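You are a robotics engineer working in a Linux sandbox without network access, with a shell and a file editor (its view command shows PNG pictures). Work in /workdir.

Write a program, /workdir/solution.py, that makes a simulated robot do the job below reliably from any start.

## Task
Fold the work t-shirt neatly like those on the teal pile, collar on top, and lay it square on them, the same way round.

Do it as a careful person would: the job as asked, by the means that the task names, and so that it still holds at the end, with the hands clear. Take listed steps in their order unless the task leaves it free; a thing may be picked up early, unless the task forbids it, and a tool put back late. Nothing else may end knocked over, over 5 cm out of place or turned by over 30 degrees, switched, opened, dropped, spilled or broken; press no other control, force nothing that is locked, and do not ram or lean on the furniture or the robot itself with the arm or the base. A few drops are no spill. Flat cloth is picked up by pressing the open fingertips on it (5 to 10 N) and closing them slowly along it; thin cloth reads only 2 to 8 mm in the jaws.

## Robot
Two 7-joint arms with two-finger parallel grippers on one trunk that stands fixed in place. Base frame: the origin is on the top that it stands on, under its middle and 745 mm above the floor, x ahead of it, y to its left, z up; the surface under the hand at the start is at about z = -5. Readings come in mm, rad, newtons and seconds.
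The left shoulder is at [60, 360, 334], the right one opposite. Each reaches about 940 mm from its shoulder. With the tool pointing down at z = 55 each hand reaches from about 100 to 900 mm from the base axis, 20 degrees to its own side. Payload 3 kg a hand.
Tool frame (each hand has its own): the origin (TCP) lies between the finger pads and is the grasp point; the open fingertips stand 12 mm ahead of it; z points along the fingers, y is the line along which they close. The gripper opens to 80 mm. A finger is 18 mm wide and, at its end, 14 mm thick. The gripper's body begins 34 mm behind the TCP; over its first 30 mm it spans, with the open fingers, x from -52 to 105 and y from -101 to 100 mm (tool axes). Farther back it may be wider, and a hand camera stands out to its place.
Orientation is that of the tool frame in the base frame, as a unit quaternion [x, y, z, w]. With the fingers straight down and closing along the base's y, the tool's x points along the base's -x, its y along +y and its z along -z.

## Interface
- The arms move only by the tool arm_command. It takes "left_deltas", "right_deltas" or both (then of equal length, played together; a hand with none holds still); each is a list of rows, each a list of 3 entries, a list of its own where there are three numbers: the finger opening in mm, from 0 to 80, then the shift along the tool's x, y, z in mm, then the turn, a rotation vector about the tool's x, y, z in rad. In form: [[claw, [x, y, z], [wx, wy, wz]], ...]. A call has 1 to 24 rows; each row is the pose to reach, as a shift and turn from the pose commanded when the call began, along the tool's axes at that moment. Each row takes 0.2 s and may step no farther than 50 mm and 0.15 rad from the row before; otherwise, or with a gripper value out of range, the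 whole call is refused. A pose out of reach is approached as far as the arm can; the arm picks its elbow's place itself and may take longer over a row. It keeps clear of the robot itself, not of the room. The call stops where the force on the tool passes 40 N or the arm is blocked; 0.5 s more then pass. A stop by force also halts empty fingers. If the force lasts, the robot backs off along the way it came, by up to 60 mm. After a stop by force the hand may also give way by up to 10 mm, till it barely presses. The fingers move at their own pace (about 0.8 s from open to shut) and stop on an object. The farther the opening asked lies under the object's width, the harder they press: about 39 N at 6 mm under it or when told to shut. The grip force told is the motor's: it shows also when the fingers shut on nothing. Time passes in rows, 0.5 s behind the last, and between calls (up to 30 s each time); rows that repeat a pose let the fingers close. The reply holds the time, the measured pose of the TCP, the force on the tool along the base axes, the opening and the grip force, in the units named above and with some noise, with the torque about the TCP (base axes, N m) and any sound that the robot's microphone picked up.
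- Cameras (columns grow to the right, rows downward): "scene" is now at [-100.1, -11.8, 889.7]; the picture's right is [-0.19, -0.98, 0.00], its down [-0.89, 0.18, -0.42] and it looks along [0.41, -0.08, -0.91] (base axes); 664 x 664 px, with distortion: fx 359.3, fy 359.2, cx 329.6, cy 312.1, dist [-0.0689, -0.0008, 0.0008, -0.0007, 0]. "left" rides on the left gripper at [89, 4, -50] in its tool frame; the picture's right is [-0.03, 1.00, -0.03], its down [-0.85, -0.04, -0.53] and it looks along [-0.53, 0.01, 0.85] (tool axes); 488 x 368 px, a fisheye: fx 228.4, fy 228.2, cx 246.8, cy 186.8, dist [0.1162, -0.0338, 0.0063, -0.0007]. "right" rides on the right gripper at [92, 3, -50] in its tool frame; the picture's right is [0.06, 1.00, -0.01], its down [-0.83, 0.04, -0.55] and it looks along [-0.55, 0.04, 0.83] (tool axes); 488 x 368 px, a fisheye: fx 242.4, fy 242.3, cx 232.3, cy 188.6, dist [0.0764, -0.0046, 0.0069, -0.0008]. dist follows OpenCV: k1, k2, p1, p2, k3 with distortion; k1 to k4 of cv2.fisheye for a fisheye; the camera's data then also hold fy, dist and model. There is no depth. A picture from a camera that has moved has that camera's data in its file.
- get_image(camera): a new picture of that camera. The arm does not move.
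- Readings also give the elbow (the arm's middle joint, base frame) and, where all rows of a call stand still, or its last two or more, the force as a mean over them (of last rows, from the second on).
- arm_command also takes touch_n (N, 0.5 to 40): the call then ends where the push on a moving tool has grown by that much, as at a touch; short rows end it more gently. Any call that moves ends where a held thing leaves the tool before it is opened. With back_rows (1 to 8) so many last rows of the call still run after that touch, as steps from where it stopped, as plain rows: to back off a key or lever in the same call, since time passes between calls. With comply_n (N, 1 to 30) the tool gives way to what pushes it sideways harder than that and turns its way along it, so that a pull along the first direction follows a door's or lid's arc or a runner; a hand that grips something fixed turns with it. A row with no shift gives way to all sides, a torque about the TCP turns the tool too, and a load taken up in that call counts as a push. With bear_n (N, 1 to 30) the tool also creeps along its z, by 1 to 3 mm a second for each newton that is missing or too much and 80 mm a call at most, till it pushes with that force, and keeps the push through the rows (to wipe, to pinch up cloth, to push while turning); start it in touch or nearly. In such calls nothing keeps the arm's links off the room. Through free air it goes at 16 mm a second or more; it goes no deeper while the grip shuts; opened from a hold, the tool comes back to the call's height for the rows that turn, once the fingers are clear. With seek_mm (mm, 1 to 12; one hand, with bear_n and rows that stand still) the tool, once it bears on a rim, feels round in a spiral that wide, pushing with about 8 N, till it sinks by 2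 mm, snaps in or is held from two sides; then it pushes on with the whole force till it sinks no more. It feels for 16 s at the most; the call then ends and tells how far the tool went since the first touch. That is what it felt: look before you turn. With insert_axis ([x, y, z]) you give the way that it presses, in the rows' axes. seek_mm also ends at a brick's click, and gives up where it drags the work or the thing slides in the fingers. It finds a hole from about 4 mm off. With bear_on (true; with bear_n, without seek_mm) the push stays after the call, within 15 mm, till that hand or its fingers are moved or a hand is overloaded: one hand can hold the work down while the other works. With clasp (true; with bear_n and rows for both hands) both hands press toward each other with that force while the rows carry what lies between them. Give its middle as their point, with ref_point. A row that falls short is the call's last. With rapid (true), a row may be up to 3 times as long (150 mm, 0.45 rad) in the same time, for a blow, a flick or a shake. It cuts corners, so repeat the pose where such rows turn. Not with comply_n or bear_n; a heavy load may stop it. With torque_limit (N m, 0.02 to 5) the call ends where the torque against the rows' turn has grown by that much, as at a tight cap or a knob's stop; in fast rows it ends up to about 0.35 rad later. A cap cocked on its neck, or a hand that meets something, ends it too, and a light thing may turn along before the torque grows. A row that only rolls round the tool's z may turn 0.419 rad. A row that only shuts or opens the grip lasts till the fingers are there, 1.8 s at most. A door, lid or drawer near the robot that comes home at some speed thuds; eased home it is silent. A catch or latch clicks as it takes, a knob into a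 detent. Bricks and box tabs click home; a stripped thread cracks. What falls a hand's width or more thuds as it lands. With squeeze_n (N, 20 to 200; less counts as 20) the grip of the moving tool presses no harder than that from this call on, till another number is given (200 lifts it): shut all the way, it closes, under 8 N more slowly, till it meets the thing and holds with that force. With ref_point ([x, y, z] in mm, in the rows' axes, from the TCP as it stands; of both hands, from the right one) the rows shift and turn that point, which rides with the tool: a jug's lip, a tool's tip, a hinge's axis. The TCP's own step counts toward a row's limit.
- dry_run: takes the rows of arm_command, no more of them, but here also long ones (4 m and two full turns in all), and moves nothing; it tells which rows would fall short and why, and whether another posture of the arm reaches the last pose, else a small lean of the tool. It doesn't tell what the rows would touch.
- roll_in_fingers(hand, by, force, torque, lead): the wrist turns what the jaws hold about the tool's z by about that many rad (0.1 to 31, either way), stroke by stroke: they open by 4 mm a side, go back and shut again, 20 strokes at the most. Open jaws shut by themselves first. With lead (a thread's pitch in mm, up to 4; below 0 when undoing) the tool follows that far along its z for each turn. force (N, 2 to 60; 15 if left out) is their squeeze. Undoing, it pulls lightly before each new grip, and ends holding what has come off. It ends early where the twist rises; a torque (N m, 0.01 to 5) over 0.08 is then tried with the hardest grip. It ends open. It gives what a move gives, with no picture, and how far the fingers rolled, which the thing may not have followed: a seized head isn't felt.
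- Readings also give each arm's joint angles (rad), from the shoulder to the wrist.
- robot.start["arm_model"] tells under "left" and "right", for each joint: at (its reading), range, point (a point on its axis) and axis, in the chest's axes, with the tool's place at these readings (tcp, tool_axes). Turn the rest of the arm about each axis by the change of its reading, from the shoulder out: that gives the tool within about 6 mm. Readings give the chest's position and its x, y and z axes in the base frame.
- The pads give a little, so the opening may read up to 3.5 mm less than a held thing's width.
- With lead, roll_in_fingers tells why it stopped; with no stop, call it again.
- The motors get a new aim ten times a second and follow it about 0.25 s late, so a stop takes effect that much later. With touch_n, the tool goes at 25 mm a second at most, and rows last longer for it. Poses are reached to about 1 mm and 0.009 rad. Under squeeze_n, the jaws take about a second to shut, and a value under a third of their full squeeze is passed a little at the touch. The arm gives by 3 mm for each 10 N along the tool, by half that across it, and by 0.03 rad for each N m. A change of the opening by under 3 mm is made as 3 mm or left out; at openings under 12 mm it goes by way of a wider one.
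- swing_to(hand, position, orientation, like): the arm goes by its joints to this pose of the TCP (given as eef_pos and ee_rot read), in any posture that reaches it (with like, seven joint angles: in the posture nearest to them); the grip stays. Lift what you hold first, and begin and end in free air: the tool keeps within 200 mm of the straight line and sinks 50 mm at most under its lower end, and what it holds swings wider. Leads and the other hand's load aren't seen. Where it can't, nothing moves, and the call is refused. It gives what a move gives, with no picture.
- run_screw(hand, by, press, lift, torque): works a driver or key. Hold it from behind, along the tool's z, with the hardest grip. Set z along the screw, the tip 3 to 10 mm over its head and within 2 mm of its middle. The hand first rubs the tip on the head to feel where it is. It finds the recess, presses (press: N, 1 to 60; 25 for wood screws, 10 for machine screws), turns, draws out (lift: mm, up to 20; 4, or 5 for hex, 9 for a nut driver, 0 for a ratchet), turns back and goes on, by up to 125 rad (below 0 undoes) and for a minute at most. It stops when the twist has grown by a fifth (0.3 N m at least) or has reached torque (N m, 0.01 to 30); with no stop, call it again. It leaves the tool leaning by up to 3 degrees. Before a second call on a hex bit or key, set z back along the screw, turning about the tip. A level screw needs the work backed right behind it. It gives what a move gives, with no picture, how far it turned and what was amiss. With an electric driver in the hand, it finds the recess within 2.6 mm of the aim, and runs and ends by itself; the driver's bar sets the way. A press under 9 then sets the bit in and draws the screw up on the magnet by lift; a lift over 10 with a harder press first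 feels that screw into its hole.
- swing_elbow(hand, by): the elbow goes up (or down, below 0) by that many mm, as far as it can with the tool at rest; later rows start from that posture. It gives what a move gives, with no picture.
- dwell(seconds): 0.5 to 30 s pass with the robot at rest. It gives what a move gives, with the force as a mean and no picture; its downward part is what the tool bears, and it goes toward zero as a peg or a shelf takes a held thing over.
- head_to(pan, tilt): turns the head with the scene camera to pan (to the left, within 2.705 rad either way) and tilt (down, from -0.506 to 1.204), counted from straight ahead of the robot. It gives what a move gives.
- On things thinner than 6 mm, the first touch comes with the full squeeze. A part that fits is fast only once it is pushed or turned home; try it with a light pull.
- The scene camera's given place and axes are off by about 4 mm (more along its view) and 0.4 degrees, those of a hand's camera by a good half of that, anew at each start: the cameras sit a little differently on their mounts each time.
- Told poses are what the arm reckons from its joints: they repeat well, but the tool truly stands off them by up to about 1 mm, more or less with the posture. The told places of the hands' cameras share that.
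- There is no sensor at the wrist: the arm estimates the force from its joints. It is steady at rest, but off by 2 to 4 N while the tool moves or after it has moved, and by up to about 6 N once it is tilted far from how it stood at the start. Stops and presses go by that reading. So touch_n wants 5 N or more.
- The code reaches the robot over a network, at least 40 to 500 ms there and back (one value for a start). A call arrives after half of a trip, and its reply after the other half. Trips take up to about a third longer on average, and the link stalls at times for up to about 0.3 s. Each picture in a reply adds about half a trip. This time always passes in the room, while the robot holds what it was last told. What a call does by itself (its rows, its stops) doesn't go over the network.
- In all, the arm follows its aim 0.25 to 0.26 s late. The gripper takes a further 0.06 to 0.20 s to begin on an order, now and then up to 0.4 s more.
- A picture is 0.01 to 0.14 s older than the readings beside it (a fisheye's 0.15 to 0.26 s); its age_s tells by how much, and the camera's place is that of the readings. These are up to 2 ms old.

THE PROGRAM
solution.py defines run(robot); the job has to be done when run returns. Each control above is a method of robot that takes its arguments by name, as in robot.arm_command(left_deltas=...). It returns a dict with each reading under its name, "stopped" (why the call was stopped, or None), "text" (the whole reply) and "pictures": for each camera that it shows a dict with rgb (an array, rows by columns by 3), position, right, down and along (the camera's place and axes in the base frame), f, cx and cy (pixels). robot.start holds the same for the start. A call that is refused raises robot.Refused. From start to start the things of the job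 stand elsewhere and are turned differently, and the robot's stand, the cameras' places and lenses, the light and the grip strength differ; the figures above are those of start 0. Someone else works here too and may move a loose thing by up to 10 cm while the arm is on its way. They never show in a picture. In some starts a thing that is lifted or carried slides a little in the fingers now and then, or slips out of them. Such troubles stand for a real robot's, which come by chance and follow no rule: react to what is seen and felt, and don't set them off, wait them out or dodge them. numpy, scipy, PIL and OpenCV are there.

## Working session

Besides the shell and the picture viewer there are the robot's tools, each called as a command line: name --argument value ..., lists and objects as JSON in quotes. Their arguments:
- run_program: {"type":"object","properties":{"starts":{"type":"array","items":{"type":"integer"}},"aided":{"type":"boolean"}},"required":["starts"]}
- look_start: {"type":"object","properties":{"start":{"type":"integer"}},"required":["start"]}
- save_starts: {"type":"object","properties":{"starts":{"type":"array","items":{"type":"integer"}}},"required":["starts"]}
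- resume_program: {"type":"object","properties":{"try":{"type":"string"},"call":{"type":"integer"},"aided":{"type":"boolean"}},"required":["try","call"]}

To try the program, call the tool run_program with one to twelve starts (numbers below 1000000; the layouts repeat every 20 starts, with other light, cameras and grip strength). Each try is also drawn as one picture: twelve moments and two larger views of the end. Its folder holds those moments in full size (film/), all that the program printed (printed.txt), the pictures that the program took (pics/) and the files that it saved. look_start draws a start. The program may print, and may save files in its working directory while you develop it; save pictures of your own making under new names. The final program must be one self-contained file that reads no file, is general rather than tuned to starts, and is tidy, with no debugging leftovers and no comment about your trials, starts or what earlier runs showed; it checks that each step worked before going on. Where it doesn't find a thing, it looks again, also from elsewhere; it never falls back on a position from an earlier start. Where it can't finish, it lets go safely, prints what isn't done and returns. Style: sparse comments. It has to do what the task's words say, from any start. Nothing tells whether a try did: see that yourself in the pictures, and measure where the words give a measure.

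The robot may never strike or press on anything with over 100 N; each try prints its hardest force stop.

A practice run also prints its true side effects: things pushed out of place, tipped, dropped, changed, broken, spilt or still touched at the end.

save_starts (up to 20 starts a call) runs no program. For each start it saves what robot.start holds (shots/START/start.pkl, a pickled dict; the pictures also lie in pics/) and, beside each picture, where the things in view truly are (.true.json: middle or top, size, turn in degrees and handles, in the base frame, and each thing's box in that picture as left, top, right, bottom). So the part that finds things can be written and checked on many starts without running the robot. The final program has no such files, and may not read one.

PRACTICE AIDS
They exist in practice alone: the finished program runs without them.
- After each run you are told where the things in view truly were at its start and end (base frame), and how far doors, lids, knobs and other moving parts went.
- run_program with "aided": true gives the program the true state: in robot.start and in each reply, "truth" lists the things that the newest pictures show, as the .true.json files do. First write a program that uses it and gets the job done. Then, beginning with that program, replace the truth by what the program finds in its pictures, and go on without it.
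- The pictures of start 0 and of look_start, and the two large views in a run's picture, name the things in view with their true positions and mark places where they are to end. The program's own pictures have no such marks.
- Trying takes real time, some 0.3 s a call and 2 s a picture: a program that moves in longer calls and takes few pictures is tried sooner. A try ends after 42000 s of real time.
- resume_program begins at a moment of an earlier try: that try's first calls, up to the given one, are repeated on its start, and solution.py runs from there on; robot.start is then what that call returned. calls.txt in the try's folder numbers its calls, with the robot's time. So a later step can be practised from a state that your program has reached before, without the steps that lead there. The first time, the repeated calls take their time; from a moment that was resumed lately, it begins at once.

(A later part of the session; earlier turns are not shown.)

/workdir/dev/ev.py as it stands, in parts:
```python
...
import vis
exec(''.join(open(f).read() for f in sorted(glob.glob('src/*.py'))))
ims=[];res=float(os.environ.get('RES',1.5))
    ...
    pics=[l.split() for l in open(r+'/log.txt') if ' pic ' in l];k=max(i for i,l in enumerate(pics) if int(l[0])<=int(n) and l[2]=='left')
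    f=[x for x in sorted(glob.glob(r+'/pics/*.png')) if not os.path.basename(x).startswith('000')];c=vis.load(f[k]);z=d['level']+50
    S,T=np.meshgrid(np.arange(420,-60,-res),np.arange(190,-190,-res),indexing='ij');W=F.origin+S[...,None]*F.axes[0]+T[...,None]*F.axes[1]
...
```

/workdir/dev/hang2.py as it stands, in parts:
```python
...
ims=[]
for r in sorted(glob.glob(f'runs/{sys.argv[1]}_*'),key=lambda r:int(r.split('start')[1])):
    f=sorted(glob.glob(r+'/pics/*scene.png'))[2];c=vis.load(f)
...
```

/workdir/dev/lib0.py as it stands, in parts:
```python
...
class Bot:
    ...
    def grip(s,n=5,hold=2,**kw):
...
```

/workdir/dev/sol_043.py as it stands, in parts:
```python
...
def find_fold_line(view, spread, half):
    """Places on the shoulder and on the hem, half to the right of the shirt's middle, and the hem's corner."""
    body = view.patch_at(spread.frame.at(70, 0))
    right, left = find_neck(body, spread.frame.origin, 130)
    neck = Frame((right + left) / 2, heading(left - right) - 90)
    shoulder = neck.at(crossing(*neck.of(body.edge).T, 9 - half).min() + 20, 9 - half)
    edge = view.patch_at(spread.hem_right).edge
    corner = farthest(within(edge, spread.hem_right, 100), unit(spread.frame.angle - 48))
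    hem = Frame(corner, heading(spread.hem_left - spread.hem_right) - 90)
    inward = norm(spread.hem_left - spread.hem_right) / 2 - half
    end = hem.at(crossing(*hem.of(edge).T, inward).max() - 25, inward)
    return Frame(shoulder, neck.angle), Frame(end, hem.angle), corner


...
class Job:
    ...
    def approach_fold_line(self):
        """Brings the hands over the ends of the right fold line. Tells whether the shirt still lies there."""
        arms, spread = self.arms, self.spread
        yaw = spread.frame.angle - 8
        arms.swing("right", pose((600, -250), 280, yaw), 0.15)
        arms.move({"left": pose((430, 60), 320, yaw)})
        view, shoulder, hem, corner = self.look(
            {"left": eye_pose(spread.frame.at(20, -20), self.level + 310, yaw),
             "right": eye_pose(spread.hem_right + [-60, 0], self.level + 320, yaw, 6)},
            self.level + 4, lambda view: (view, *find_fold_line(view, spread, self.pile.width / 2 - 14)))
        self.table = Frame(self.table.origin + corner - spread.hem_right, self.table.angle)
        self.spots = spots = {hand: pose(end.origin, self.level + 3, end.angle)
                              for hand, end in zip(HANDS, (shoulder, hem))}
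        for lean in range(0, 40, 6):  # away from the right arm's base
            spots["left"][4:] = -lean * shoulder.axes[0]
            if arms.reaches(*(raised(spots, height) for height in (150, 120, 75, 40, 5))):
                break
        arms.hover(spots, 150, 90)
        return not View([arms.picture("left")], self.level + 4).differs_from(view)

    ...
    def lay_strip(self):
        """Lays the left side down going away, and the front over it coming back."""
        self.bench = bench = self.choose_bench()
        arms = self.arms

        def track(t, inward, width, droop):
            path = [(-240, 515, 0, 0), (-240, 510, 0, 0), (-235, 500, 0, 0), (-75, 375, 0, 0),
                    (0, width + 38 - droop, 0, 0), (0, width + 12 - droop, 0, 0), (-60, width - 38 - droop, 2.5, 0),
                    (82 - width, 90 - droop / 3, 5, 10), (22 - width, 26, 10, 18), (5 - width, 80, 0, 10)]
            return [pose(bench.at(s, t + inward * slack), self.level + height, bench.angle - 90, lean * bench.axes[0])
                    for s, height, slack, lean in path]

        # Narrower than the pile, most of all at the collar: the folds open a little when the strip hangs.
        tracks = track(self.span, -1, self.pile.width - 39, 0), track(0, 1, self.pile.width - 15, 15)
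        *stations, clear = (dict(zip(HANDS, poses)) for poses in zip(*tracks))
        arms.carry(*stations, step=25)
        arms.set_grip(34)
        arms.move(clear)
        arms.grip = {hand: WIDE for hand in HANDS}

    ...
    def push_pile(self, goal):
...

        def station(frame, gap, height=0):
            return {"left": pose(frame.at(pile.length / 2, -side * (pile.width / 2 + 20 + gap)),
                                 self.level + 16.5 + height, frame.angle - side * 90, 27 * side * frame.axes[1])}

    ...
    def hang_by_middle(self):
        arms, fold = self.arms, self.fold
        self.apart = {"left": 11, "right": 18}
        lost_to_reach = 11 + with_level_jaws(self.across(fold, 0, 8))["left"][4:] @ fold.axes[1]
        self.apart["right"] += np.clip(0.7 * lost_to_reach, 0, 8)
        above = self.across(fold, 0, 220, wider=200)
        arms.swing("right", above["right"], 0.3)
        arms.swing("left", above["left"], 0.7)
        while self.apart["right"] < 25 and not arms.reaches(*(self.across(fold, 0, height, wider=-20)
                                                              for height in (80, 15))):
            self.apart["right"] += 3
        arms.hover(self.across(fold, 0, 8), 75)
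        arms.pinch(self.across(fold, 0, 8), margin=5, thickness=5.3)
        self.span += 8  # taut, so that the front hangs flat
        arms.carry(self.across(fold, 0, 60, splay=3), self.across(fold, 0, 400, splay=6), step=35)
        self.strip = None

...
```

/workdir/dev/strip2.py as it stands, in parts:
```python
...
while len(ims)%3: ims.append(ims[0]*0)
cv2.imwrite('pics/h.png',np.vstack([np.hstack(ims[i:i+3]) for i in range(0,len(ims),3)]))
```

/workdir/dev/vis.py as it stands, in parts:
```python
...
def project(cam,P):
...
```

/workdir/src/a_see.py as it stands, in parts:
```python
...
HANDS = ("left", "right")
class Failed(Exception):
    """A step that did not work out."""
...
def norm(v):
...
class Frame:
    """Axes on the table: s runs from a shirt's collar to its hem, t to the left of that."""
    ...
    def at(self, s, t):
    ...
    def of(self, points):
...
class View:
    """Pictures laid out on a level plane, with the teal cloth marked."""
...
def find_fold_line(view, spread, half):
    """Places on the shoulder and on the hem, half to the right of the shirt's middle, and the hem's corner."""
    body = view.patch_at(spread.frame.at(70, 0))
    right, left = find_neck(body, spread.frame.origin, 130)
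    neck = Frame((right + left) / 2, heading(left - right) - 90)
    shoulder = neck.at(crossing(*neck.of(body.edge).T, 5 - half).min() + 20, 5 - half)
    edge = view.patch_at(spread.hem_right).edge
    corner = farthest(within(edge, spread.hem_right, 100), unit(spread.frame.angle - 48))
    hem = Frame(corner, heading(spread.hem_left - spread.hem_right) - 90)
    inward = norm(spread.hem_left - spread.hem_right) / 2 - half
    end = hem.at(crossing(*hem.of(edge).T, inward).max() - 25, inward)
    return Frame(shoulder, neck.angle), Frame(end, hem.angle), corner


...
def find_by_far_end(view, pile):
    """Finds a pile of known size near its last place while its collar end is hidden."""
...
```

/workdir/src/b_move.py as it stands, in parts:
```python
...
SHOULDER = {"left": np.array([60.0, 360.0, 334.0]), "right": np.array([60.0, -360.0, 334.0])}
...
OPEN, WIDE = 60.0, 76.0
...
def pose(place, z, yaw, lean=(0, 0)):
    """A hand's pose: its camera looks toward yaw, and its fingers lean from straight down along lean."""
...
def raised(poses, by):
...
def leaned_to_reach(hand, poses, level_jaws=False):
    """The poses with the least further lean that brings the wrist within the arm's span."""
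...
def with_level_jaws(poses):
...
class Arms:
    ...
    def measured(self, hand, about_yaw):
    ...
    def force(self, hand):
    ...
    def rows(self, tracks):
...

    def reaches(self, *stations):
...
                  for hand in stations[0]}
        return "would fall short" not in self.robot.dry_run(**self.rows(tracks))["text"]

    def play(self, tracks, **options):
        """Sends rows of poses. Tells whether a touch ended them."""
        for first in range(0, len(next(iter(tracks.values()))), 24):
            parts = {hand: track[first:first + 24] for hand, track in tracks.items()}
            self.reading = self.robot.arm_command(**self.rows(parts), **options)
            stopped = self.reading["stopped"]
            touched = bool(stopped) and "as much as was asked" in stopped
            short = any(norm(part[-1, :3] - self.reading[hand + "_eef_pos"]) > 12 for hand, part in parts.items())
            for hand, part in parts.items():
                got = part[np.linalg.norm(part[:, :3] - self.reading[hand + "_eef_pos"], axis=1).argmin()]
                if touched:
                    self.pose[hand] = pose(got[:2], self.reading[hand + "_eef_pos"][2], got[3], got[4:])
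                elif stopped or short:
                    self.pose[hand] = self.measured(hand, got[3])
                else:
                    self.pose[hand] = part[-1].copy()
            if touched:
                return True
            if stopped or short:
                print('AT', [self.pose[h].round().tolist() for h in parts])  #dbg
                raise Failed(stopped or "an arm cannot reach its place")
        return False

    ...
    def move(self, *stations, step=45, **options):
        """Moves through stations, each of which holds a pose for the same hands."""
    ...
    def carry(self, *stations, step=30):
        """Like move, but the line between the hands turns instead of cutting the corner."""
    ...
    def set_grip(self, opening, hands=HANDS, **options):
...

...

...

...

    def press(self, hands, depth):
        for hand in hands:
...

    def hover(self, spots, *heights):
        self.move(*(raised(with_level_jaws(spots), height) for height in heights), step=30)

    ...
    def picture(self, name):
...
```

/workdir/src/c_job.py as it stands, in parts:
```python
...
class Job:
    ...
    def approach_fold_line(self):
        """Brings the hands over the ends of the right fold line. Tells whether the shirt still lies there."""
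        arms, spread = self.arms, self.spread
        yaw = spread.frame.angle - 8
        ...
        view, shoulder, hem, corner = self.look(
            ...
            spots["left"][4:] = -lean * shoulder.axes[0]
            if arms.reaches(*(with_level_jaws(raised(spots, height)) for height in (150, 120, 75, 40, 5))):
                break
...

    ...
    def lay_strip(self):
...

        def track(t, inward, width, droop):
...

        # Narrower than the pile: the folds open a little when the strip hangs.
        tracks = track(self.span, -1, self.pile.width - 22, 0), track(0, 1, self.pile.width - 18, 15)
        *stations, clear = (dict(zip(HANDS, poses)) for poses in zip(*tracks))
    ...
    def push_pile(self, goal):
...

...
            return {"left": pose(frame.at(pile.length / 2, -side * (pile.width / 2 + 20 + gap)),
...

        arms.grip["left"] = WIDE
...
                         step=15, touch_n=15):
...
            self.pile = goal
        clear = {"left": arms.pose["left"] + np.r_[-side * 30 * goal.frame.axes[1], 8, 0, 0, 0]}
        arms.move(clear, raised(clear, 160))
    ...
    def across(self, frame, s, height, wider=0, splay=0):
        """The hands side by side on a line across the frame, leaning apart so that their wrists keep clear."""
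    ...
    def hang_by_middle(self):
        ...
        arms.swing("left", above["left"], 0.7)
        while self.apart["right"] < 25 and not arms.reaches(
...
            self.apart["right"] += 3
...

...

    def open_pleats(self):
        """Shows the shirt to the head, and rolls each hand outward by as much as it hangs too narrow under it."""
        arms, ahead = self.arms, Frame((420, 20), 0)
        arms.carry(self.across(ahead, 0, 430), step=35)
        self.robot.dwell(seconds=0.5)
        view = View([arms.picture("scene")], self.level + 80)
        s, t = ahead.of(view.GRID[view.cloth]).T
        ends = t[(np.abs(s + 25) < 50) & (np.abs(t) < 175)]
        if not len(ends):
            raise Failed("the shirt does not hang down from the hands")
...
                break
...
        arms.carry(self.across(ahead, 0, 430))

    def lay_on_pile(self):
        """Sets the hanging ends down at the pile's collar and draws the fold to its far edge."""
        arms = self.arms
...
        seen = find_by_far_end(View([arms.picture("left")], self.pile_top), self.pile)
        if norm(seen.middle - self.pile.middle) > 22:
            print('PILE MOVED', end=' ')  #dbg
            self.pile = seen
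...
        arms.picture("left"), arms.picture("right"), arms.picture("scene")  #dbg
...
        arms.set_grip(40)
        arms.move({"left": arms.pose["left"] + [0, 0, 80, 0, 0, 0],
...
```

```bash
cd /workdir && cp solution.py dev/sol_043.py && python - <<'E'
def sub(p,a,b):
    s=open(p).read();assert s.count(a)==1,(a,s.count(a));open(p,'w').write(s.replace(a,b))
def between(p,a,b,new):
    s=open(p).read();i=s.index(a);j=s.index(b,i);open(p,'w').write(s[:i]+new+s[j:])
A,B,C='src/a_see.py','src/b_move.py','src/c_job.py'
sub(A,"9 - half).min() + 20, 9 - half)","5 - half).min() + 20, 5 - half)")
sub(C,"self.pile.width - 39, 0), track(0, 1, self.pile.width - 15, 15)","self.pile.width - 22, 0), track(0, 1, self.pile.width - 18, 15)")
sub(C,"# Narrower than the pile, most of all at the collar: the folds","# Narrower than the pile: the folds")
between(B,"    def reaches(","    def play(",'''    def reaches(self, *stations):
        tracks = {hand: leaned_to_reach(hand, np.array([station[hand] for station in stations]))
                  for hand in stations[0]}
        return "would fall short" not in self.robot.dry_run(**self.rows(tracks))["text"]

''')
sub(C,"arms.reaches(*(raised(spots, height) for height in (150, 120, 75, 40, 5)))","arms.reaches(*(with_level_jaws(raised(spots, height)) for height in (150, 120, 75, 40, 5)))")
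sub(C,'''        while self.apart["right"] < 25 and not arms.reaches(*(self.across(fold, 0, height, wider=-20)
                                                              for height in (80, 15))):''','''        while self.apart["right"] < 25 and not arms.reaches(
                *(with_level_jaws(self.across(fold, 0, height, wider=-20)) for height in (80, 15))):''')
between(B,"    def press(","    def hover(",'''    def settle(self, hand):
        """Takes a free hand's reading for its pose: a touch leaves the two a little apart."""
        self.pose[hand] = self.measured(hand, self.pose[hand][3])

    def give(self, hand):
        """From 0 near the arm's base, where it is stiff, to 1."""
        return np.clip((norm(self.pose[hand][:2] - SHOULDER[hand][:2]) - 300) / 200, 0, 1)

    def feel(self, hand, depth):
        """Lowers a hand till its fingertips touch. Gives its height there."""
        if not self.move({hand: raised(self.pose, -depth)[hand]}, step=1.5 + 2 * self.give(hand), touch_n=6):
            raise Failed("the fingers feel nothing under them")
        return self.pose[hand][2]

    def press(self, hands, depth):
        for hand in hands:
            self.feel(hand, depth)
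        self.move({hand: raised(self.pose, -0.5 - 2 * self.give(hand))[hand] for hand in hands})

''')
between(C,"        def station(frame, gap, height=0):","        clear = {\"left\": arms.pose",'''        def station(frame, gap, z):
            return {"left": pose(frame.at(pile.length / 2, -side * (pile.width / 2 + 20 + gap)),
                                 z, frame.angle - side * 90, 27 * side * frame.axes[1])}

        arms.grip["left"] = WIDE
        arms.move(*(station(pile.frame, 35, self.level + height) for height in (190, 100)))
        arms.settle("left")
        if not arms.move(station(pile.frame, 35, self.level + 30), station(pile.frame, 25, self.level + 23),
                         step=15, touch_n=15):
            z = arms.feel("left", 14) + 2.5
            print('FELT', round(z - 2.5 - self.level, 1), arms.force('left')[2], end=' ')  #dbg
            arms.move(station(pile.frame, 25, z + 3))
            arms.settle("left")
            arms.move(station(pile.frame, 12, z), station(goal.frame, -2, z), step=15, touch_n=20)
            print(round(arms.reading['left_eef_pos'][2] - z, 1), arms.force('left').round(), end=' ')  #dbg
            self.pile = goal
''')
between(C,"    def open_pleats(","        arms.set_grip(40)",'''    def laying_path(self, shift=(0, 0), wider=0):
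        """From over the pile's collar to its far edge. The hanging ends land off by shift."""
        frame, length, _ = self.pile
        aim = Frame(frame.at(*shift), frame.angle - np.degrees(shift[1] / length))
        return [self.across(aim, s, self.pile_top - self.level + height, wider)
                for s, height in ((60, length + 75), (0, length + 50), (-14, length + 33), (13, length - 7),
                                  (length - 131, 145), (length - 38, 75))]

    def open_pleats(self):
        """Shows the shirt to the head, and rolls each hand outward by as much as it hangs too narrow under it."""
        arms, ahead = self.arms, Frame((420, 20), 0)
        arms.carry(self.across(ahead, 0, 430), step=35)
        self.robot.dwell(seconds=0.5)
        view = View([arms.picture("scene")], self.level + 80)
        s, t = ahead.of(view.GRID[view.cloth]).T
        ends = t[(np.abs(s + 25) < 50) & (np.abs(t) < 175)]
        if not len(ends):
            raise Failed("the shirt does not hang down from the hands")
        rolls = np.clip((self.pile.width / 2 + 8 - np.array([ends.max(), -ends.min()])) / 2.2, 0, [5, 9])
        apart = self.apart
        for share in (1, 0.75, 0.5, 0.25, 0):  # this brings the wrists closer together
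            self.apart = {hand: apart[hand] - share * roll for hand, roll in zip(HANDS, rolls)}
            if arms.reaches(self.across(ahead, 0, 430, wider=-10), *self.laying_path(wider=-10)):
                break
        print('ROLL', rolls.round(), share, end=' ')  #dbg
        arms.carry(self.across(ahead, 0, 430))

    def lay_on_pile(self):
        """Sets the hanging ends down at the pile's collar and draws the fold to its far edge."""
        arms = self.arms
        arms.carry(*self.laying_path()[:2], step=35)
        seen = find_by_far_end(View([arms.picture("left")], self.pile_top), self.pile)
        if norm(seen.middle - self.pile.middle) > 22:
            print('PILE MOVED', end=' ')  #dbg
            self.pile = seen
        path = self.laying_path((0, 4))
        arms.carry(*path[1:-1], step=25)
        arms.picture("left"), arms.picture("right"), arms.picture("scene")  #dbg
        arms.carry(path[-1], step=25)
''')
E
python dev/build.py survey return_pile
```

```text
(no output)
```

run_program --starts '[117,120,121,122,123,124,125,126,128,129,130,79]' --aided true

```text
start 117: the program ran to its end; ended at 160 s after 89 calls; force stops 0; side effects: none; picture: runs/044_start117/film.png
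truly, at the start (base frame, mm): work t-shirt middle [352.0, -32.0, 6.0], its own corners (two of the hem, then the upper outer ends) [[658.0, -139.0, -3.0], [534.0, 307.0, 9.0], [137.0, 228.0, 9.0], [343.0, -410.0, 2.0]], the middle of its top edge [140.0, -128.0, -3.0], 72% lying open
truly, at the end (base frame, mm): work t-shirt middle [350.0, 499.0, 49.0], its own corners (two of the hem, then the upper outer ends) [[245.0, 365.0, 44.0], [190.0, 553.0, 38.0], [260.0, 496.0, 42.0], [281.0, 465.0, 49.0]], the middle of its top edge [175.0, 447.0, 36.0], 29% lying open; folded work t-shirt middle [336.0, 493.0, 25.0], turned 105.0 degrees; folded work t-shirt middle [331.0, 495.0, 4.0], turned 102.0 degrees
PILE 29.0 349 272 LEAN 18 PINCH 3.5@34 4.3@32 STRIP [(-131, 129), (-130, 140), (-135, 134)] 0 OFF [-0. 75.] FELT 15.2 1.0 -0.4 [ 0.  1. -2.] OFF [ 4. -7.] APART 18 PINCH 5.9@33 7.0@30 ROLL [0. 6.] 1 BEYOND 25 OFF [  4. -82.] FELT 15.8 0.1 0.1 [ 3. -2. -2.] OFF [ 0. -7.] [(82, 0.29)] END 88 159.6 wall 1372

start 120: the program ran to its end; ended at 211 s after 86 calls; force stops 0; side effects: none; picture: runs/044_start120/film.png
truly, at the start (base frame, mm): work t-shirt middle [350.0, -5.0, 6.0], its own corners (two of the hem, then the upper outer ends) [[630.0, -169.0, -3.0], [593.0, 292.0, 9.0], [189.0, 290.0, 9.0], [269.0, -375.0, 2.0]], the middle of its top edge [124.0, -59.0, -3.0], 72% lying open
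truly, at the end (base frame, mm): work t-shirt middle [430.0, 554.0, 50.0], its own corners (two of the hem, then the upper outer ends) [[313.0, 456.0, 48.0], [282.0, 609.0, 40.0], [375.0, 531.0, 59.0], [339.0, 563.0, 52.0]], the middle of its top edge [250.0, 537.0, 36.0], 29% lying open; folded work t-shirt middle [415.0, 539.0, 25.0], turned 96.0 degrees; folded work t-shirt middle [411.0, 538.0, 4.0], turned 93.0 degrees
PILE 34.0 350 272 LEAN 0 PINCH 4.4@11 4.2@11 STRIP [(-134, 122), (-129, 132), (-135, 132)] -10 OFF [ -7. 120.] FELT 17.0 1.8 1.1 [1. 2. 1.] OFF [ 3. -4.] APART 18 PINCH 6.3@27 6.5@18 ROLL [0. 2.] 1 BEYOND 26 OFF [  -4. -124.] FELT 16.6 2.2 -0.1 [0. 1. 0.] OFF [-0.  9.] [(85, 0.29)] END 85 209.1 wall 1661

start 121: the program ran to its end; ended at 159 s after 87 calls; force stops 0; side effects: none; picture: runs/044_start121/film.png
truly, at the start (base frame, mm): work t-shirt middle [378.0, -30.0, 5.0], its own corners (two of the hem, then the upper outer ends) [[668.0, -173.0, -3.0], [599.0, 284.0, 8.0], [196.0, 253.0, 9.0], [323.0, -405.0, 2.0]], the middle of its top edge [156.0, -100.0, -3.0], 72% lying open; folded work t-shirt middle [402.0, 516.0, 25.0], turned 96.0 degrees; folded work t-shirt middle [398.0, 516.0, 4.0], turned 93.0 degrees
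truly, at the end (base frame, mm): work t-shirt middle [418.0, 520.0, 50.0], its own corners (two of the hem, then the upper outer ends) [[307.0, 449.0, 38.0], [316.0, 618.0, 39.0], [354.0, 571.0, 46.0], [323.0, 529.0, 48.0]], the middle of its top edge [221.0, 493.0, 34.0], 31% lying open; folded work t-shirt middle [407.0, 511.0, 25.0], turned 96.0 degrees; folded work t-shirt middle [402.0, 510.0, 4.0], turned 94.0 degrees
PILE 26.0 351 273 LEAN 0 PINCH 3.8@29 4.5@10 STRIP [(-137, 117), (-137, 138), (-136, 137)] -7 OFF [-4. 90.] FELT 16.7 1.3 0.5 [0. 3. 1.] OFF [ 2. -7.] APART 18 PINCH 6.4@20 7.0@18 ROLL [0. 0.] 1 BEYOND 25 OFF [ -3. -97.] FELT 16.5 -0.3 -0.4 [-2. -2. -2.] OFF [-6. -2.] [(84, 0.31)] END 86 158.9 wall 1431

start 122: the program ran to its end; ended at 186 s after 89 calls; force stops 0; side effects: none; picture: runs/044_start122/film.png
truly, at the start (base frame, mm): work t-shirt middle [386.0, -30.0, 4.0], its own corners (two of the hem, then the upper outer ends) [[627.0, -246.0, -4.0], [683.0, 213.0, 7.0], [287.0, 292.0, 8.0], [232.0, -376.0, 1.0]], the middle of its top edge [153.0, -37.0, -4.0], 72% lying open; folded work t-shirt middle [478.0, 484.0, 23.0], turned 72.0 degrees; folded work t-shirt middle [477.0, 496.0, 3.0], turned 69.0 degrees
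truly, at the end (base frame, mm): work t-shirt middle [491.0, 492.0, 47.0], its own corners (two of the hem, then the upper outer ends) [[341.0, 458.0, 42.0], [398.0, 581.0, 39.0], [419.0, 524.0, 38.0], [401.0, 537.0, 47.0]], the middle of its top edge [309.0, 549.0, 35.0], 29% lying open; folded work t-shirt middle [479.0, 484.0, 23.0], turned 73.0 degrees; folded work t-shirt middle [478.0, 497.0, 3.0], turned 70.0 degrees
PILE 28.0 348 270 LEAN 0 PINCH 4.0@28 4.2@39 STRIP [(-136, 112), (-129, 128), (-133, 131)] -11 OFF [-1. 40.] FELT 17.1 0.7 -0.3 [-1. -2. -0.] OFF [ 4. -4.] APART 18 PINCH 5.7@34 5.9@36 ROLL [5. 5.] 0.25 BEYOND 22 OFF [  3. -44.] FELT 17.0 1.8 -0.2 [ 0. -3.  0.] OFF [-6.  6.] [(78, 0.29)] END 88 184.9 wall 1497

start 123: the program ran to its end; ended at 171 s after 86 calls; force stops 0; side effects: none; picture: runs/044_start123/film.png
truly, at the start (base frame, mm): work t-shirt middle [409.0, -31.0, 4.0], its own corners (two of the hem, then the upper outer ends) [[659.0, -236.0, -4.0], [696.0, 225.0, 7.0], [297.0, 287.0, 8.0], [270.0, -382.0, 1.0]], the middle of its top edge [177.0, -48.0, -4.0], 72% lying open; folded work t-shirt middle [537.0, 483.0, 24.0], turned 85.0 degrees; folded work t-shirt middle [532.0, 491.0, 3.0], turned 83.0 degrees
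truly, at the end (base frame, mm): work t-shirt middle [545.0, 486.0, 49.0], its own corners (two of the hem, then the upper outer ends) [[385.0, 419.0, 41.0], [435.0, 559.0, 40.0], [496.0, 517.0, 52.0], [459.0, 526.0, 58.0]], the middle of its top edge [361.0, 490.0, 35.0], 29% lying open; folded work t-shirt middle [533.0, 480.0, 24.0], turned 86.0 degrees; folded work t-shirt middle [528.0, 487.0, 3.0], turned 84.0 degrees
PILE 28.0 347 270 LEAN 0 PINCH 3.5@44 4.0@45 STRIP [(-143, 114), (-135, 135), (-135, 132)] -16 OFF [ -6. 110.] FELT 16.9 2.2 0.7 [-0.  3.  1.] OFF [ 4. -8.] APART 23 PINCH 7.2@34 6.1@26 ROLL [0. 0.] 1 BEYOND 21 OFF [  -3. -119.] FELT 16.7 1.8 0.2 [-1. -1.  0.] OFF [-11.  -1.] [(81, 0.29)] END 85 170.6 wall 1562

start 124: the program ran to its end; ended at 172 s after 87 calls; force stops 0; side effects: none; picture: runs/044_start124/film.png
truly, at the start (base frame, mm): work t-shirt middle [389.0, -60.0, 1.0], its own corners (two of the hem, then the upper outer ends) [[634.0, -272.0, -8.0], [683.0, 188.0, 4.0], [286.0, 260.0, 4.0], [241.0, -408.0, -2.0]], the middle of its top edge [156.0, -71.0, -8.0], 72% lying open; folded work t-shirt middle [459.0, 510.0, 20.0], turned 86.0 degrees
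truly, at the end (base frame, mm): work t-shirt middle [473.0, 502.0, 43.0], its own corners (two of the hem, then the upper outer ends) [[319.0, 403.0, 38.0], [327.0, 576.0, 35.0], [403.0, 518.0, 37.0], [382.0, 501.0, 51.0]], the middle of its top edge [294.0, 516.0, 32.0], 28% lying open; folded work t-shirt middle [463.0, 503.0, 20.0], turned 87.0 degrees; folded work t-shirt middle [458.0, 504.0, 0.0], turned 85.0 degrees
PILE 25.0 349 272 LEAN 0 PINCH 4.5@24 3.9@24 STRIP [(-126, 123), (-129, 133), (-138, 134)] -3 OFF [-3. 80.] FELT 16.8 0.7 -0.3 [-1.  0.  0.] OFF [ 5. -9.] APART 21 PINCH 8.7@16 6.6@14 ROLL [5. 4.] 1 BEYOND 13 OFF [  1. -90.] FELT 17.0 0.6 -0.1 [-1. -1.  0.] OFF [ 0. -8.] [(81, 0.28)] END 86 171.4 wall 1389

start 125: the program ran to its end; ended at 177 s after 86 calls; force stops 0; side effects: none; picture: runs/044_start125/film.png
truly, at the start (base frame, mm): work t-shirt middle [425.0, -44.0, 9.0], its own corners (two of the hem, then the upper outer ends) [[667.0, -260.0, 1.0], [722.0, 200.0, 12.0], [326.0, 277.0, 13.0], [272.0, -390.0, 5.0]], the middle of its top edge [192.0, -52.0, 1.0], 72% lying open; folded work t-shirt middle [520.0, 510.0, 28.0], turned 90.0 degrees
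truly, at the end (base frame, mm): work t-shirt middle [540.0, 517.0, 54.0], its own corners (two of the hem, then the upper outer ends) [[425.0, 441.0, 45.0], [406.0, 601.0, 51.0], [492.0, 518.0, 55.0], [444.0, 544.0, 61.0]], the middle of its top edge [350.0, 522.0, 40.0], 30% lying open; folded work t-shirt middle [518.0, 509.0, 28.0], turned 91.0 degrees; folded work t-shirt middle [513.0, 508.0, 8.0], turned 89.0 degrees
PILE 33.0 344 268 LEAN 0 PINCH 4.1@23 4.3@24 STRIP [(-135, 121), (-134, 135), (-135, 136)] -12 OFF [-10. 140.] FELT 16.8 1.0 -0.1 [1. 1. 0.] OFF [ 4. -7.] APART 23 PINCH 8.7@17 8.4@24 ROLL [0. 4.] 1 BEYOND 19 OFF [  -7. -147.] FELT 16.6 1.6 0.3 [ 1. -3.  0.] OFF [-1.  3.] [(83, 0.3)] END 85 176.1 wall 1596

start 126: the program ran to its end; ended at 179 s after 88 calls; force stops 0; side effects: none; picture: runs/044_start126/film.png
truly, at the start (base frame, mm): work t-shirt middle [380.0, -57.0, 8.0], its own corners (two of the hem, then the upper outer ends) [[639.0, -251.0, -1.0], [656.0, 211.0, 11.0], [254.0, 255.0, 11.0], [256.0, -414.0, 4.0]], the middle of its top edge [149.0, -84.0, -1.0], 72% lying open; folded work t-shirt middle [545.0, 485.0, 27.0], turned 73.0 degrees; folded work t-shirt middle [544.0, 499.0, 6.0], turned 70.0 degrees
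truly, at the end (base frame, mm): work t-shirt middle [554.0, 478.0, 49.0], its own corners (two of the hem, then the upper outer ends) [[402.0, 425.0, 40.0], [444.0, 606.0, 41.0], [492.0, 526.0, 44.0], [445.0, 491.0, 46.0]], the middle of its top edge [370.0, 535.0, 38.0], 31% lying open; folded work t-shirt middle [541.0, 480.0, 27.0], turned 74.0 degrees; folded work t-shirt middle [540.0, 495.0, 6.0], turned 72.0 degrees
PILE 29.0 349 271 LEAN 6 PINCH 4.4@23 3.9@25 STRIP [(-131, 130), (-137, 138), (-141, 143)] 1 OFF [-3. 75.] FELT 16.2 1.2 -0.3 [-0.  0.  1.] OFF [ 3. -9.] APART 23 PINCH 6.4@23 5.8@25 ROLL [5. 0.] 1 BEYOND 23 OFF [ -0. -84.] FELT 16.2 0.3 0.7 [-2. -0. -3.] OFF [-6. -7.] [(79, 0.31)] END 87 178.1 wall 1496

start 128: the program ran to its end; ended at 174 s after 87 calls; force stops 0; side effects: none; picture: runs/044_start128/film.png
truly, at the start (base frame, mm): work t-shirt middle [375.0, -32.0, 2.0], its own corners (two of the hem, then the upper outer ends) [[650.0, -204.0, -6.0], [628.0, 258.0, 5.0], [224.0, 269.0, 6.0], [282.0, -398.0, -1.0]], the middle of its top edge [147.0, -78.0, -6.0], 72% lying open; folded work t-shirt middle [552.0, 496.0, 21.0], turned 85.0 degrees; folded work t-shirt middle [546.0, 503.0, 1.0], turned 82.0 degrees
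truly, at the end (base frame, mm): work t-shirt middle [568.0, 490.0, 48.0], its own corners (two of the hem, then the upper outer ends) [[426.0, 392.0, 33.0], [449.0, 566.0, 34.0], [524.0, 523.0, 51.0], [471.0, 523.0, 58.0]], the middle of its top edge [382.0, 514.0, 33.0], 30% lying open; folded work t-shirt middle [551.0, 491.0, 21.0], turned 85.0 degrees; folded work t-shirt middle [547.0, 497.0, 1.0], turned 83.0 degrees
PILE 27.0 346 270 LEAN 0 PINCH 3.6@30 4.0@36 STRIP [(-137, 129), (-138, 140), (-148, 132)] -5 OFF [ -8. 125.] FELT 16.2 1.9 0.2 [1. 2. 0.] OFF [ 2. -9.] APART 25 PINCH 7.2@30 5.8@32 ROLL [0. 2.] 1 BEYOND 23 OFF [  -7. -134.] FELT 16.2 0.8 0.6 [0. 0. 2.] OFF [-3. -5.] [(84, 0.3)] END 86 172.9 wall 1509

start 129: the program ran to its end; ended at 169 s after 87 calls; force stops 0; side effects: none; picture: runs/044_start129/film.png
truly, at the start (base frame, mm): work t-shirt middle [368.0, 1.0, 7.0], its own corners (two of the hem, then the upper outer ends) [[651.0, -155.0, -2.0], [603.0, 305.0, 10.0], [199.0, 292.0, 10.0], [295.0, -370.0, 3.0]], the middle of its top edge [143.0, -58.0, -2.0], 72% lying open; folded work t-shirt middle [385.0, 535.0, 26.0], turned 88.0 degrees; folded work t-shirt middle [380.0, 549.0, 6.0], turned 86.0 degrees
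truly, at the end (base frame, mm): work t-shirt middle [398.0, 539.0, 49.0], its own corners (two of the hem, then the upper outer ends) [[249.0, 457.0, 47.0], [261.0, 612.0, 41.0], [323.0, 548.0, 47.0], [318.0, 564.0, 57.0]], the middle of its top edge [217.0, 536.0, 38.0], 28% lying open; folded work t-shirt middle [383.0, 530.0, 26.0], turned 90.0 degrees; folded work t-shirt middle [378.0, 543.0, 6.0], turned 87.0 degrees
PILE 32.0 351 273 LEAN 0 PINCH 3.9@23 4.2@23 STRIP [(-130, 124), (-133, 131), (-139, 136)] -7 OFF [-2. 75.] FELT 17.0 0.8 0.1 [-0.  3.  1.] OFF [ 6. -5.] APART 18 PINCH 7.8@18 8.4@17 ROLL [0. 0.] 1 BEYOND 15 OFF [  3. -80.] FELT 17.0 1.2 0.0 [-1. -3.  1.] OFF [-5.  4.] [(82, 0.28)] END 86 168.2 wall 1322

start 130: the program ran to its end; ended at 158 s after 90 calls; force stops 0; side effects: none; picture: runs/044_start130/film.png
truly, at the start (base frame, mm): work t-shirt middle [402.0, -90.0, 4.0], its own corners (two of the hem, then the upper outer ends) [[706.0, -203.0, -5.0], [591.0, 245.0, 7.0], [194.0, 175.0, 7.0], [384.0, -468.0, 0.0]], the middle of its top edge [188.0, -181.0, -5.0], 72% lying open; folded work t-shirt middle [399.0, 467.0, 23.0], turned 104.0 degrees; folded work t-shirt middle [394.0, 466.0, 3.0], turned 101.0 degrees
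truly, at the end (base frame, mm): work t-shirt middle [426.0, 476.0, 46.0], its own corners (two of the hem, then the upper outer ends) [[322.0, 371.0, 44.0], [280.0, 527.0, 37.0], [366.0, 482.0, 38.0], [333.0, 492.0, 54.0]], the middle of its top edge [239.0, 422.0, 34.0], 30% lying open; folded work t-shirt middle [403.0, 462.0, 23.0], turned 104.0 degrees; folded work t-shirt middle [398.0, 460.0, 3.0], turned 102.0 degrees
PILE 29.0 349 273 LEAN 18 PINCH 3.5@27 3.5@27 STRIP [(-135, 126), (-135, 131), (-143, 142)] -7 OFF [-2. 70.] FELT 15.6 -0.2 0.6 [ 0. -1. -1.] OFF [ 2. -5.] APART 18 PINCH 7.4@33 7.4@33 ROLL [0. 0.] 1 BEYOND 22 OFF [ -1. -75.] FELT 15.8 0.9 0.4 [-0. -4.  1.] OFF [ 4. -0.] [(81, 0.3)] END 89 158.0 wall 1416

start 79: the program ran to its end; ended at 175 s after 87 calls; force stops 0; side effects: none; picture: runs/044_start79/film.png
truly, at the start (base frame, mm): work t-shirt middle [419.0, 41.0, 3.0], its own corners (two of the hem, then the upper outer ends) [[712.0, -97.0, -5.0], [635.0, 359.0, 6.0], [233.0, 321.0, 7.0], [370.0, -334.0, 0.0]], the middle of its top edge [198.0, -33.0, -5.0], 72% lying open; folded work t-shirt middle [407.0, 602.0, 23.0], turned 103.0 degrees; folded work t-shirt middle [402.0, 602.0, 2.0], turned 101.0 degrees
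truly, at the end (base frame, mm): work t-shirt middle [420.0, 613.0, 45.0], its own corners (two of the hem, then the upper outer ends) [[301.0, 466.0, 36.0], [272.0, 679.0, 34.0], [341.0, 620.0, 38.0], [321.0, 560.0, 48.0]], the middle of its top edge [236.0, 569.0, 34.0], 30% lying open; folded work t-shirt middle [408.0, 602.0, 23.0], turned 104.0 degrees; folded work t-shirt middle [404.0, 601.0, 2.0], turned 102.0 degrees
PILE 31.0 348 270 LEAN 0 PINCH 4.1@21 4.4@21 STRIP [(-132, 127), (-136, 128), (-131, 126)] -11 OFF [-20. 199.] FELT 16.8 2.1 -1.2 [-0.  3.  2.] OFF [-0. -4.] APART 18 PINCH 7.0@14 7.8@10 ROLL [0. 0.] 1 BEYOND 18 OFF [ -21. -203.] FELT 16.8 -0.5 -0.8 [ 1. -1. -0.] OFF [-2.  6.] [(79, 0.3)] END 86 175.0 wall 1469
```

```bash
cd /workdir && python dev/ev.py 6 044 && cat > dev/mid.py <<'E'
import sys,glob,os;sys.path[:0]=['dev']
import vis
exec(''.join(open(f).read() for f in sorted(glob.glob('src/*.py'))))
def load(f):
    c=vis.load(f)
    if 'scene' in f: return c
    a,d=(np.array(c[k]) for k in ('along','down'));x=-.54*a-.84*d;z=.84*a-.54*d;c['tool']=Rotation.from_matrix(np.c_[x,np.cross(z,x),z]);return c
ims=[];res=1.5
for r in sorted(glob.glob(f'runs/{sys.argv[1]}_*'),key=lambda r:int(r.split('start')[1])):
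    d=eval(open(r+'/state_smooth_fold.txt').read().split('\n')[1]);P=d['pile'];F=P.frame;z=d['pile_top']+12
    fs=sorted(glob.glob(r+'/pics/*.png'));k=max(i for i,f in enumerate(fs) if 'scene' in f);cs=[load(f) for f in fs[k-2:k+1]]
    S,T=np.meshgrid(np.arange(150,-50,-res),np.arange(180,-180,-res),indexing='ij');W=F.origin+S[...,None]*F.axes[0]+T[...,None]*F.axes[1]
    col=[];out=[]
    for c in cs:
        u,v,ok=project(c,np.dstack([W,0*S+z]));im=cv2.remap(np.ascontiguousarray(c['rgb'][...,::-1]),u,v,cv2.INTER_CUBIC);im[~ok]//=2;im[:,120]=(0,0,255);im[100]=(0,0,255);col.append(im)
    cv2.putText(col[0],r[9:],(3,12),0,.45,(0,255,255));ims.append(np.vstack(col))
while len(ims)%6: ims.append(ims[0]*0)
cv2.imwrite('pics/h.png',np.vstack([np.hstack(ims[i:i+6]) for i in range(0,len(ims),6)]))
cv2.imwrite('pics/h1.png',np.hstack([c['rgb'][...,::-1] for c in cs[:2]]))
E
python dev/mid.py 044
```

```text
044_start79 tips [[-20, -67], [-17, 75]] end [356, 358, 358] sides [(-148, 149), (-143, 144), (-130, 138)]
044_start117 tips [[-5, -82], [-13, 62]] end [361, 356, 355] sides [(-153, 147), (-148, 144), (-136, 133)]
044_start120 tips [[-12, -65], [-13, 87]] end [353, 363, 362] sides [(-144, 162), (-137, 149), (-132, 143)]
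044_start121 tips [[-23, -79], [-23, 70]] end [351, 356, 359] sides [(-155, 148), (-147, 152), (-141, 144)]
044_start122 tips [[-19, -65], [-18, 80]] end [347, 357, 354] sides [(-136, 147), (-131, 144), (-129, 141)]
044_start123 tips [[-14, -80], [-21, 68]] end [342, 350, 351] sides [(-151, 140), (-142, 145), (-130, 140)]
044_start124 tips [[-13, -74], [-12, 77]] end [351, 354, 348] sides [(-149, 139), (-140, 137), (-137, 134)]
044_start125 tips [[-18, -61], [-7, 88]] end [356, 359, 360] sides [(-133, 151), (-143, 142), (-129, 138)]
044_start126 tips [[-17, -72], [-17, 73]] end [357, 358, 356] sides [(-156, 143), (-147, 143), (-137, 141)]
044_start128 tips [[-16, -73], [-13, 78]] end [353, 356, 358] sides [(-150, 143), (-150, 144), (-144, 141)]
044_start129 tips [[-10, -76], [-12, 78]] end [353, 354, 356] sides [(-151, 150), (-134, 144), (-130, 142)]
044_start130 tips [[-10, -81], [-14, 71]] end [371, 367, 368] sides [(-150, 149), (-142, 147), (-138, 143)]
```

View /workdir/pics/t.png

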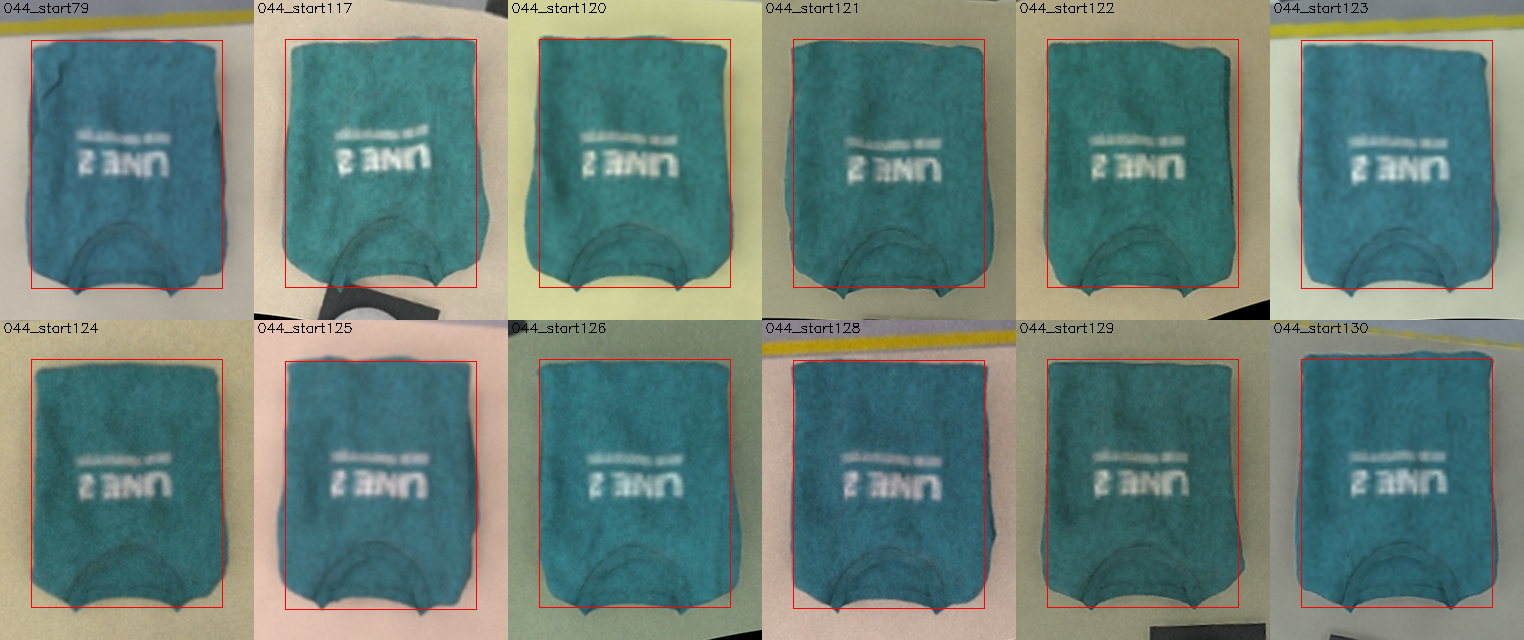

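View /workdir/pics/h.png

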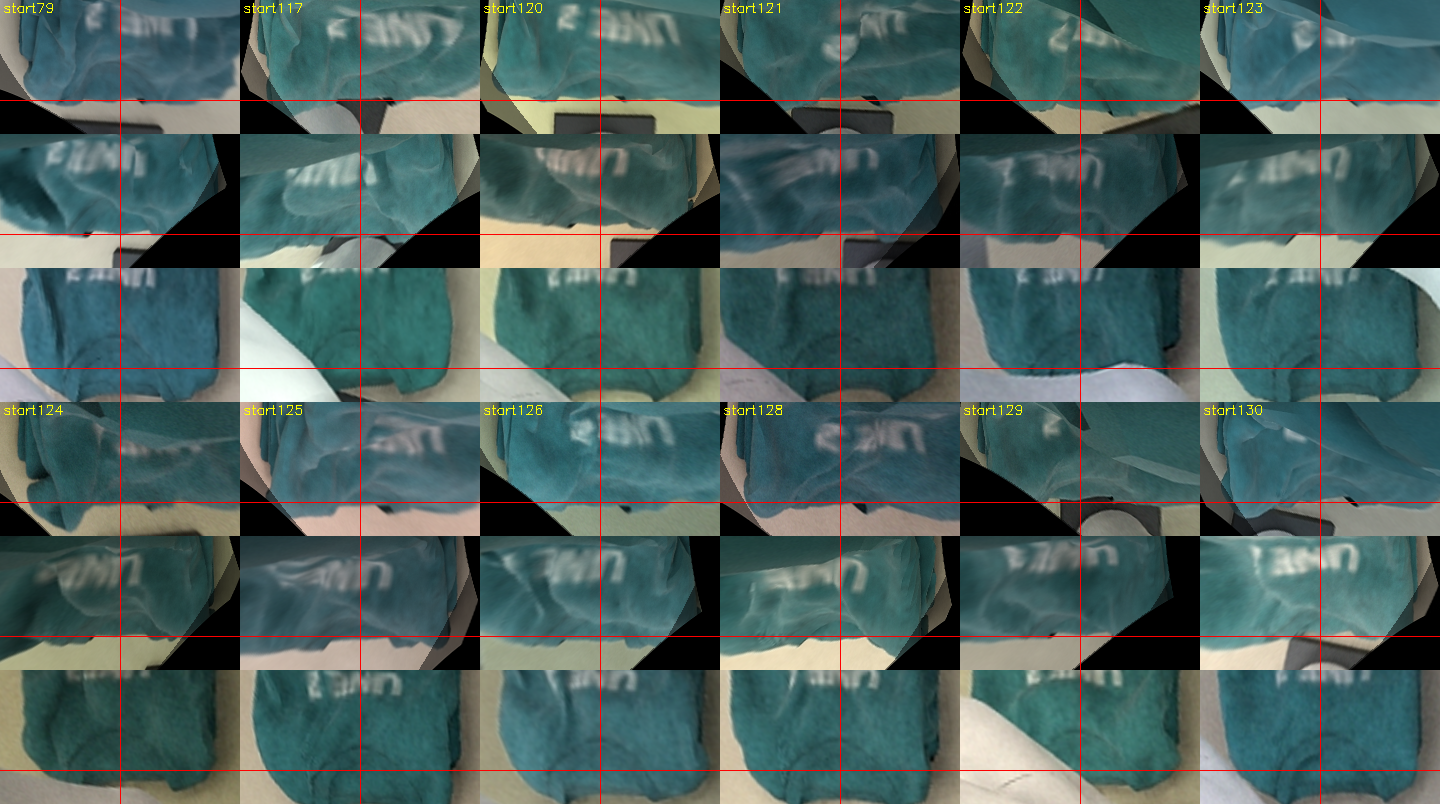

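View /workdir/pics/h1.png

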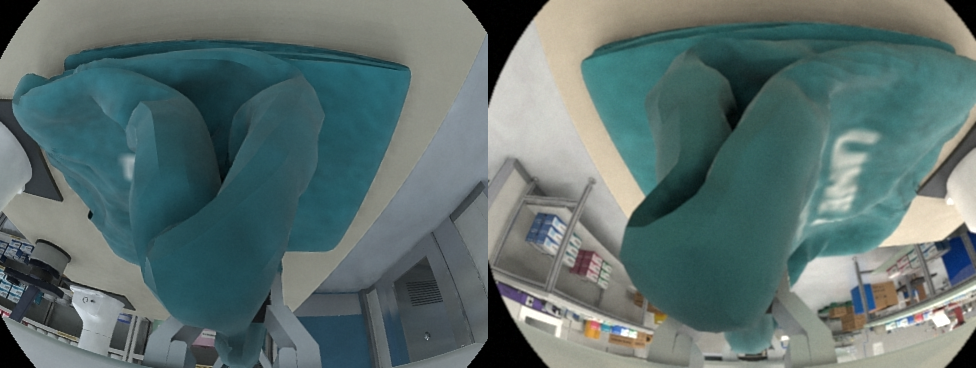

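```bash
cd /workdir && mkdir -p dev/src044 && cp src/*.py dev/src044/ && python dev/strip2.py 044 | cut -c1-150 && python - <<'E'
def sub(p,a,b):
    s=open(p).read();assert s.count(a)==1,(a,s.count(a));open(p,'w').write(s.replace(a,b))
C='src/c_job.py'
sub(C,'''    def laying_path(self, shift=(0, 0), wider=0):
        """From over the pile's collar to its far edge. The hanging ends land off by shift."""
        frame, length, _ = self.pile
        aim = Frame(frame.at(*shift), frame.angle - np.degrees(shift[1] / length))
''','''    def laying_path(self, wider=0):
        frame, length, _ = self.pile
        aim = Frame(frame.at(3, 3), frame.angle - 0.6)
''')
sub(C,'''        path = self.laying_path((0, 4))
        arms.carry(*path[1:-1], step=25)
        arms.picture("left"), arms.picture("right"), arms.picture("scene")  #dbg
        arms.carry(path[-1], step=25)
''','''        arms.carry(*self.laying_path()[1:], step=25)
''')
sub(C,"self.pile.width - 22, 0), track(0, 1, self.pile.width - 18, 15)","self.pile.width - 28, 0), track(0, 1, self.pile.width - 24, 15)")
E
python dev/build.py survey return_pile
```

```text
start79 ang -83.6 at [ 493. -149.] len 649 [(-129, 126), (-130, 133), (-134, 127), (-133, 135), (-131, 125)] neck -9.0 tips ds -1.0 hem [660, 649, 652
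start117 ang -80.7 at [ 483. -123.] len 680 [(-133, 128), (-132, 133), (-129, 140), (-134, 135), (-134, 134)] neck 0.0 tips ds 2.0 hem [685, 679, 681]
start120 ang -92.6 at [ 524. -121.] len 681 [(-134, 123), (-131, 131), (-129, 132), (-131, 132), (-135, 131)] neck -9.0 tips ds -7.0 hem [691, 681, 68
start121 ang -93.4 at [ 516. -141.] len 673 [(-138, 117), (-136, 133), (-137, 138), (-137, 134), (-136, 137)] neck -8.0 tips ds -1.0 hem [685, 673, 66
start122 ang -102.4 at [ 501. -174.] len 678 [(-135, 111), (-126, 124), (-128, 127), (-129, 129), (-132, 130)] neck -11.0 tips ds -7.0 hem [686, 678, 
start123 ang -97.8 at [ 512. -189.] len 673 [(-143, 114), (-136, 128), (-134, 135), (-132, 134), (-135, 132)] neck -15.0 tips ds -5.0 hem [685, 673, 6
start124 ang -98.4 at [ 525. -163.] len 671 [(-125, 121), (-129, 128), (-128, 131), (-131, 132), (-136, 133)] neck -3.0 tips ds -2.0 hem [682, 670, 67
start125 ang -98.7 at [ 521. -179.] len 669 [(-136, 122), (-130, 131), (-135, 136), (-137, 136), (-136, 137)] neck -12.0 tips ds 3.0 hem [684, 666, 66
start126 ang -99.4 at [ 507. -183.] len 670 [(-132, 131), (-135, 137), (-138, 138), (-144, 140), (-142, 144)] neck 1.0 tips ds 1.0 hem [678, 669, 673]
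start128 ang -95.1 at [ 496. -212.] len 660 [(-136, 127), (-134, 136), (-137, 139), (-140, 127), (-148, 132)] neck -5.0 tips ds 3.0 hem [671, 659, 660
start129 ang -87.0 at [ 499. -107.] len 677 [(-131, 124), (-132, 131), (-133, 131), (-137, 136), (-139, 136)] neck -9.0 tips ds 2.0 hem [687, 677, 678
start130 ang -83.1 at [ 497. -171.] len 668 [(-134, 126), (-134, 135), (-134, 130), (-139, 130), (-143, 142)] neck -6.0 tips ds 0.0 hem [682, 670, 664
```

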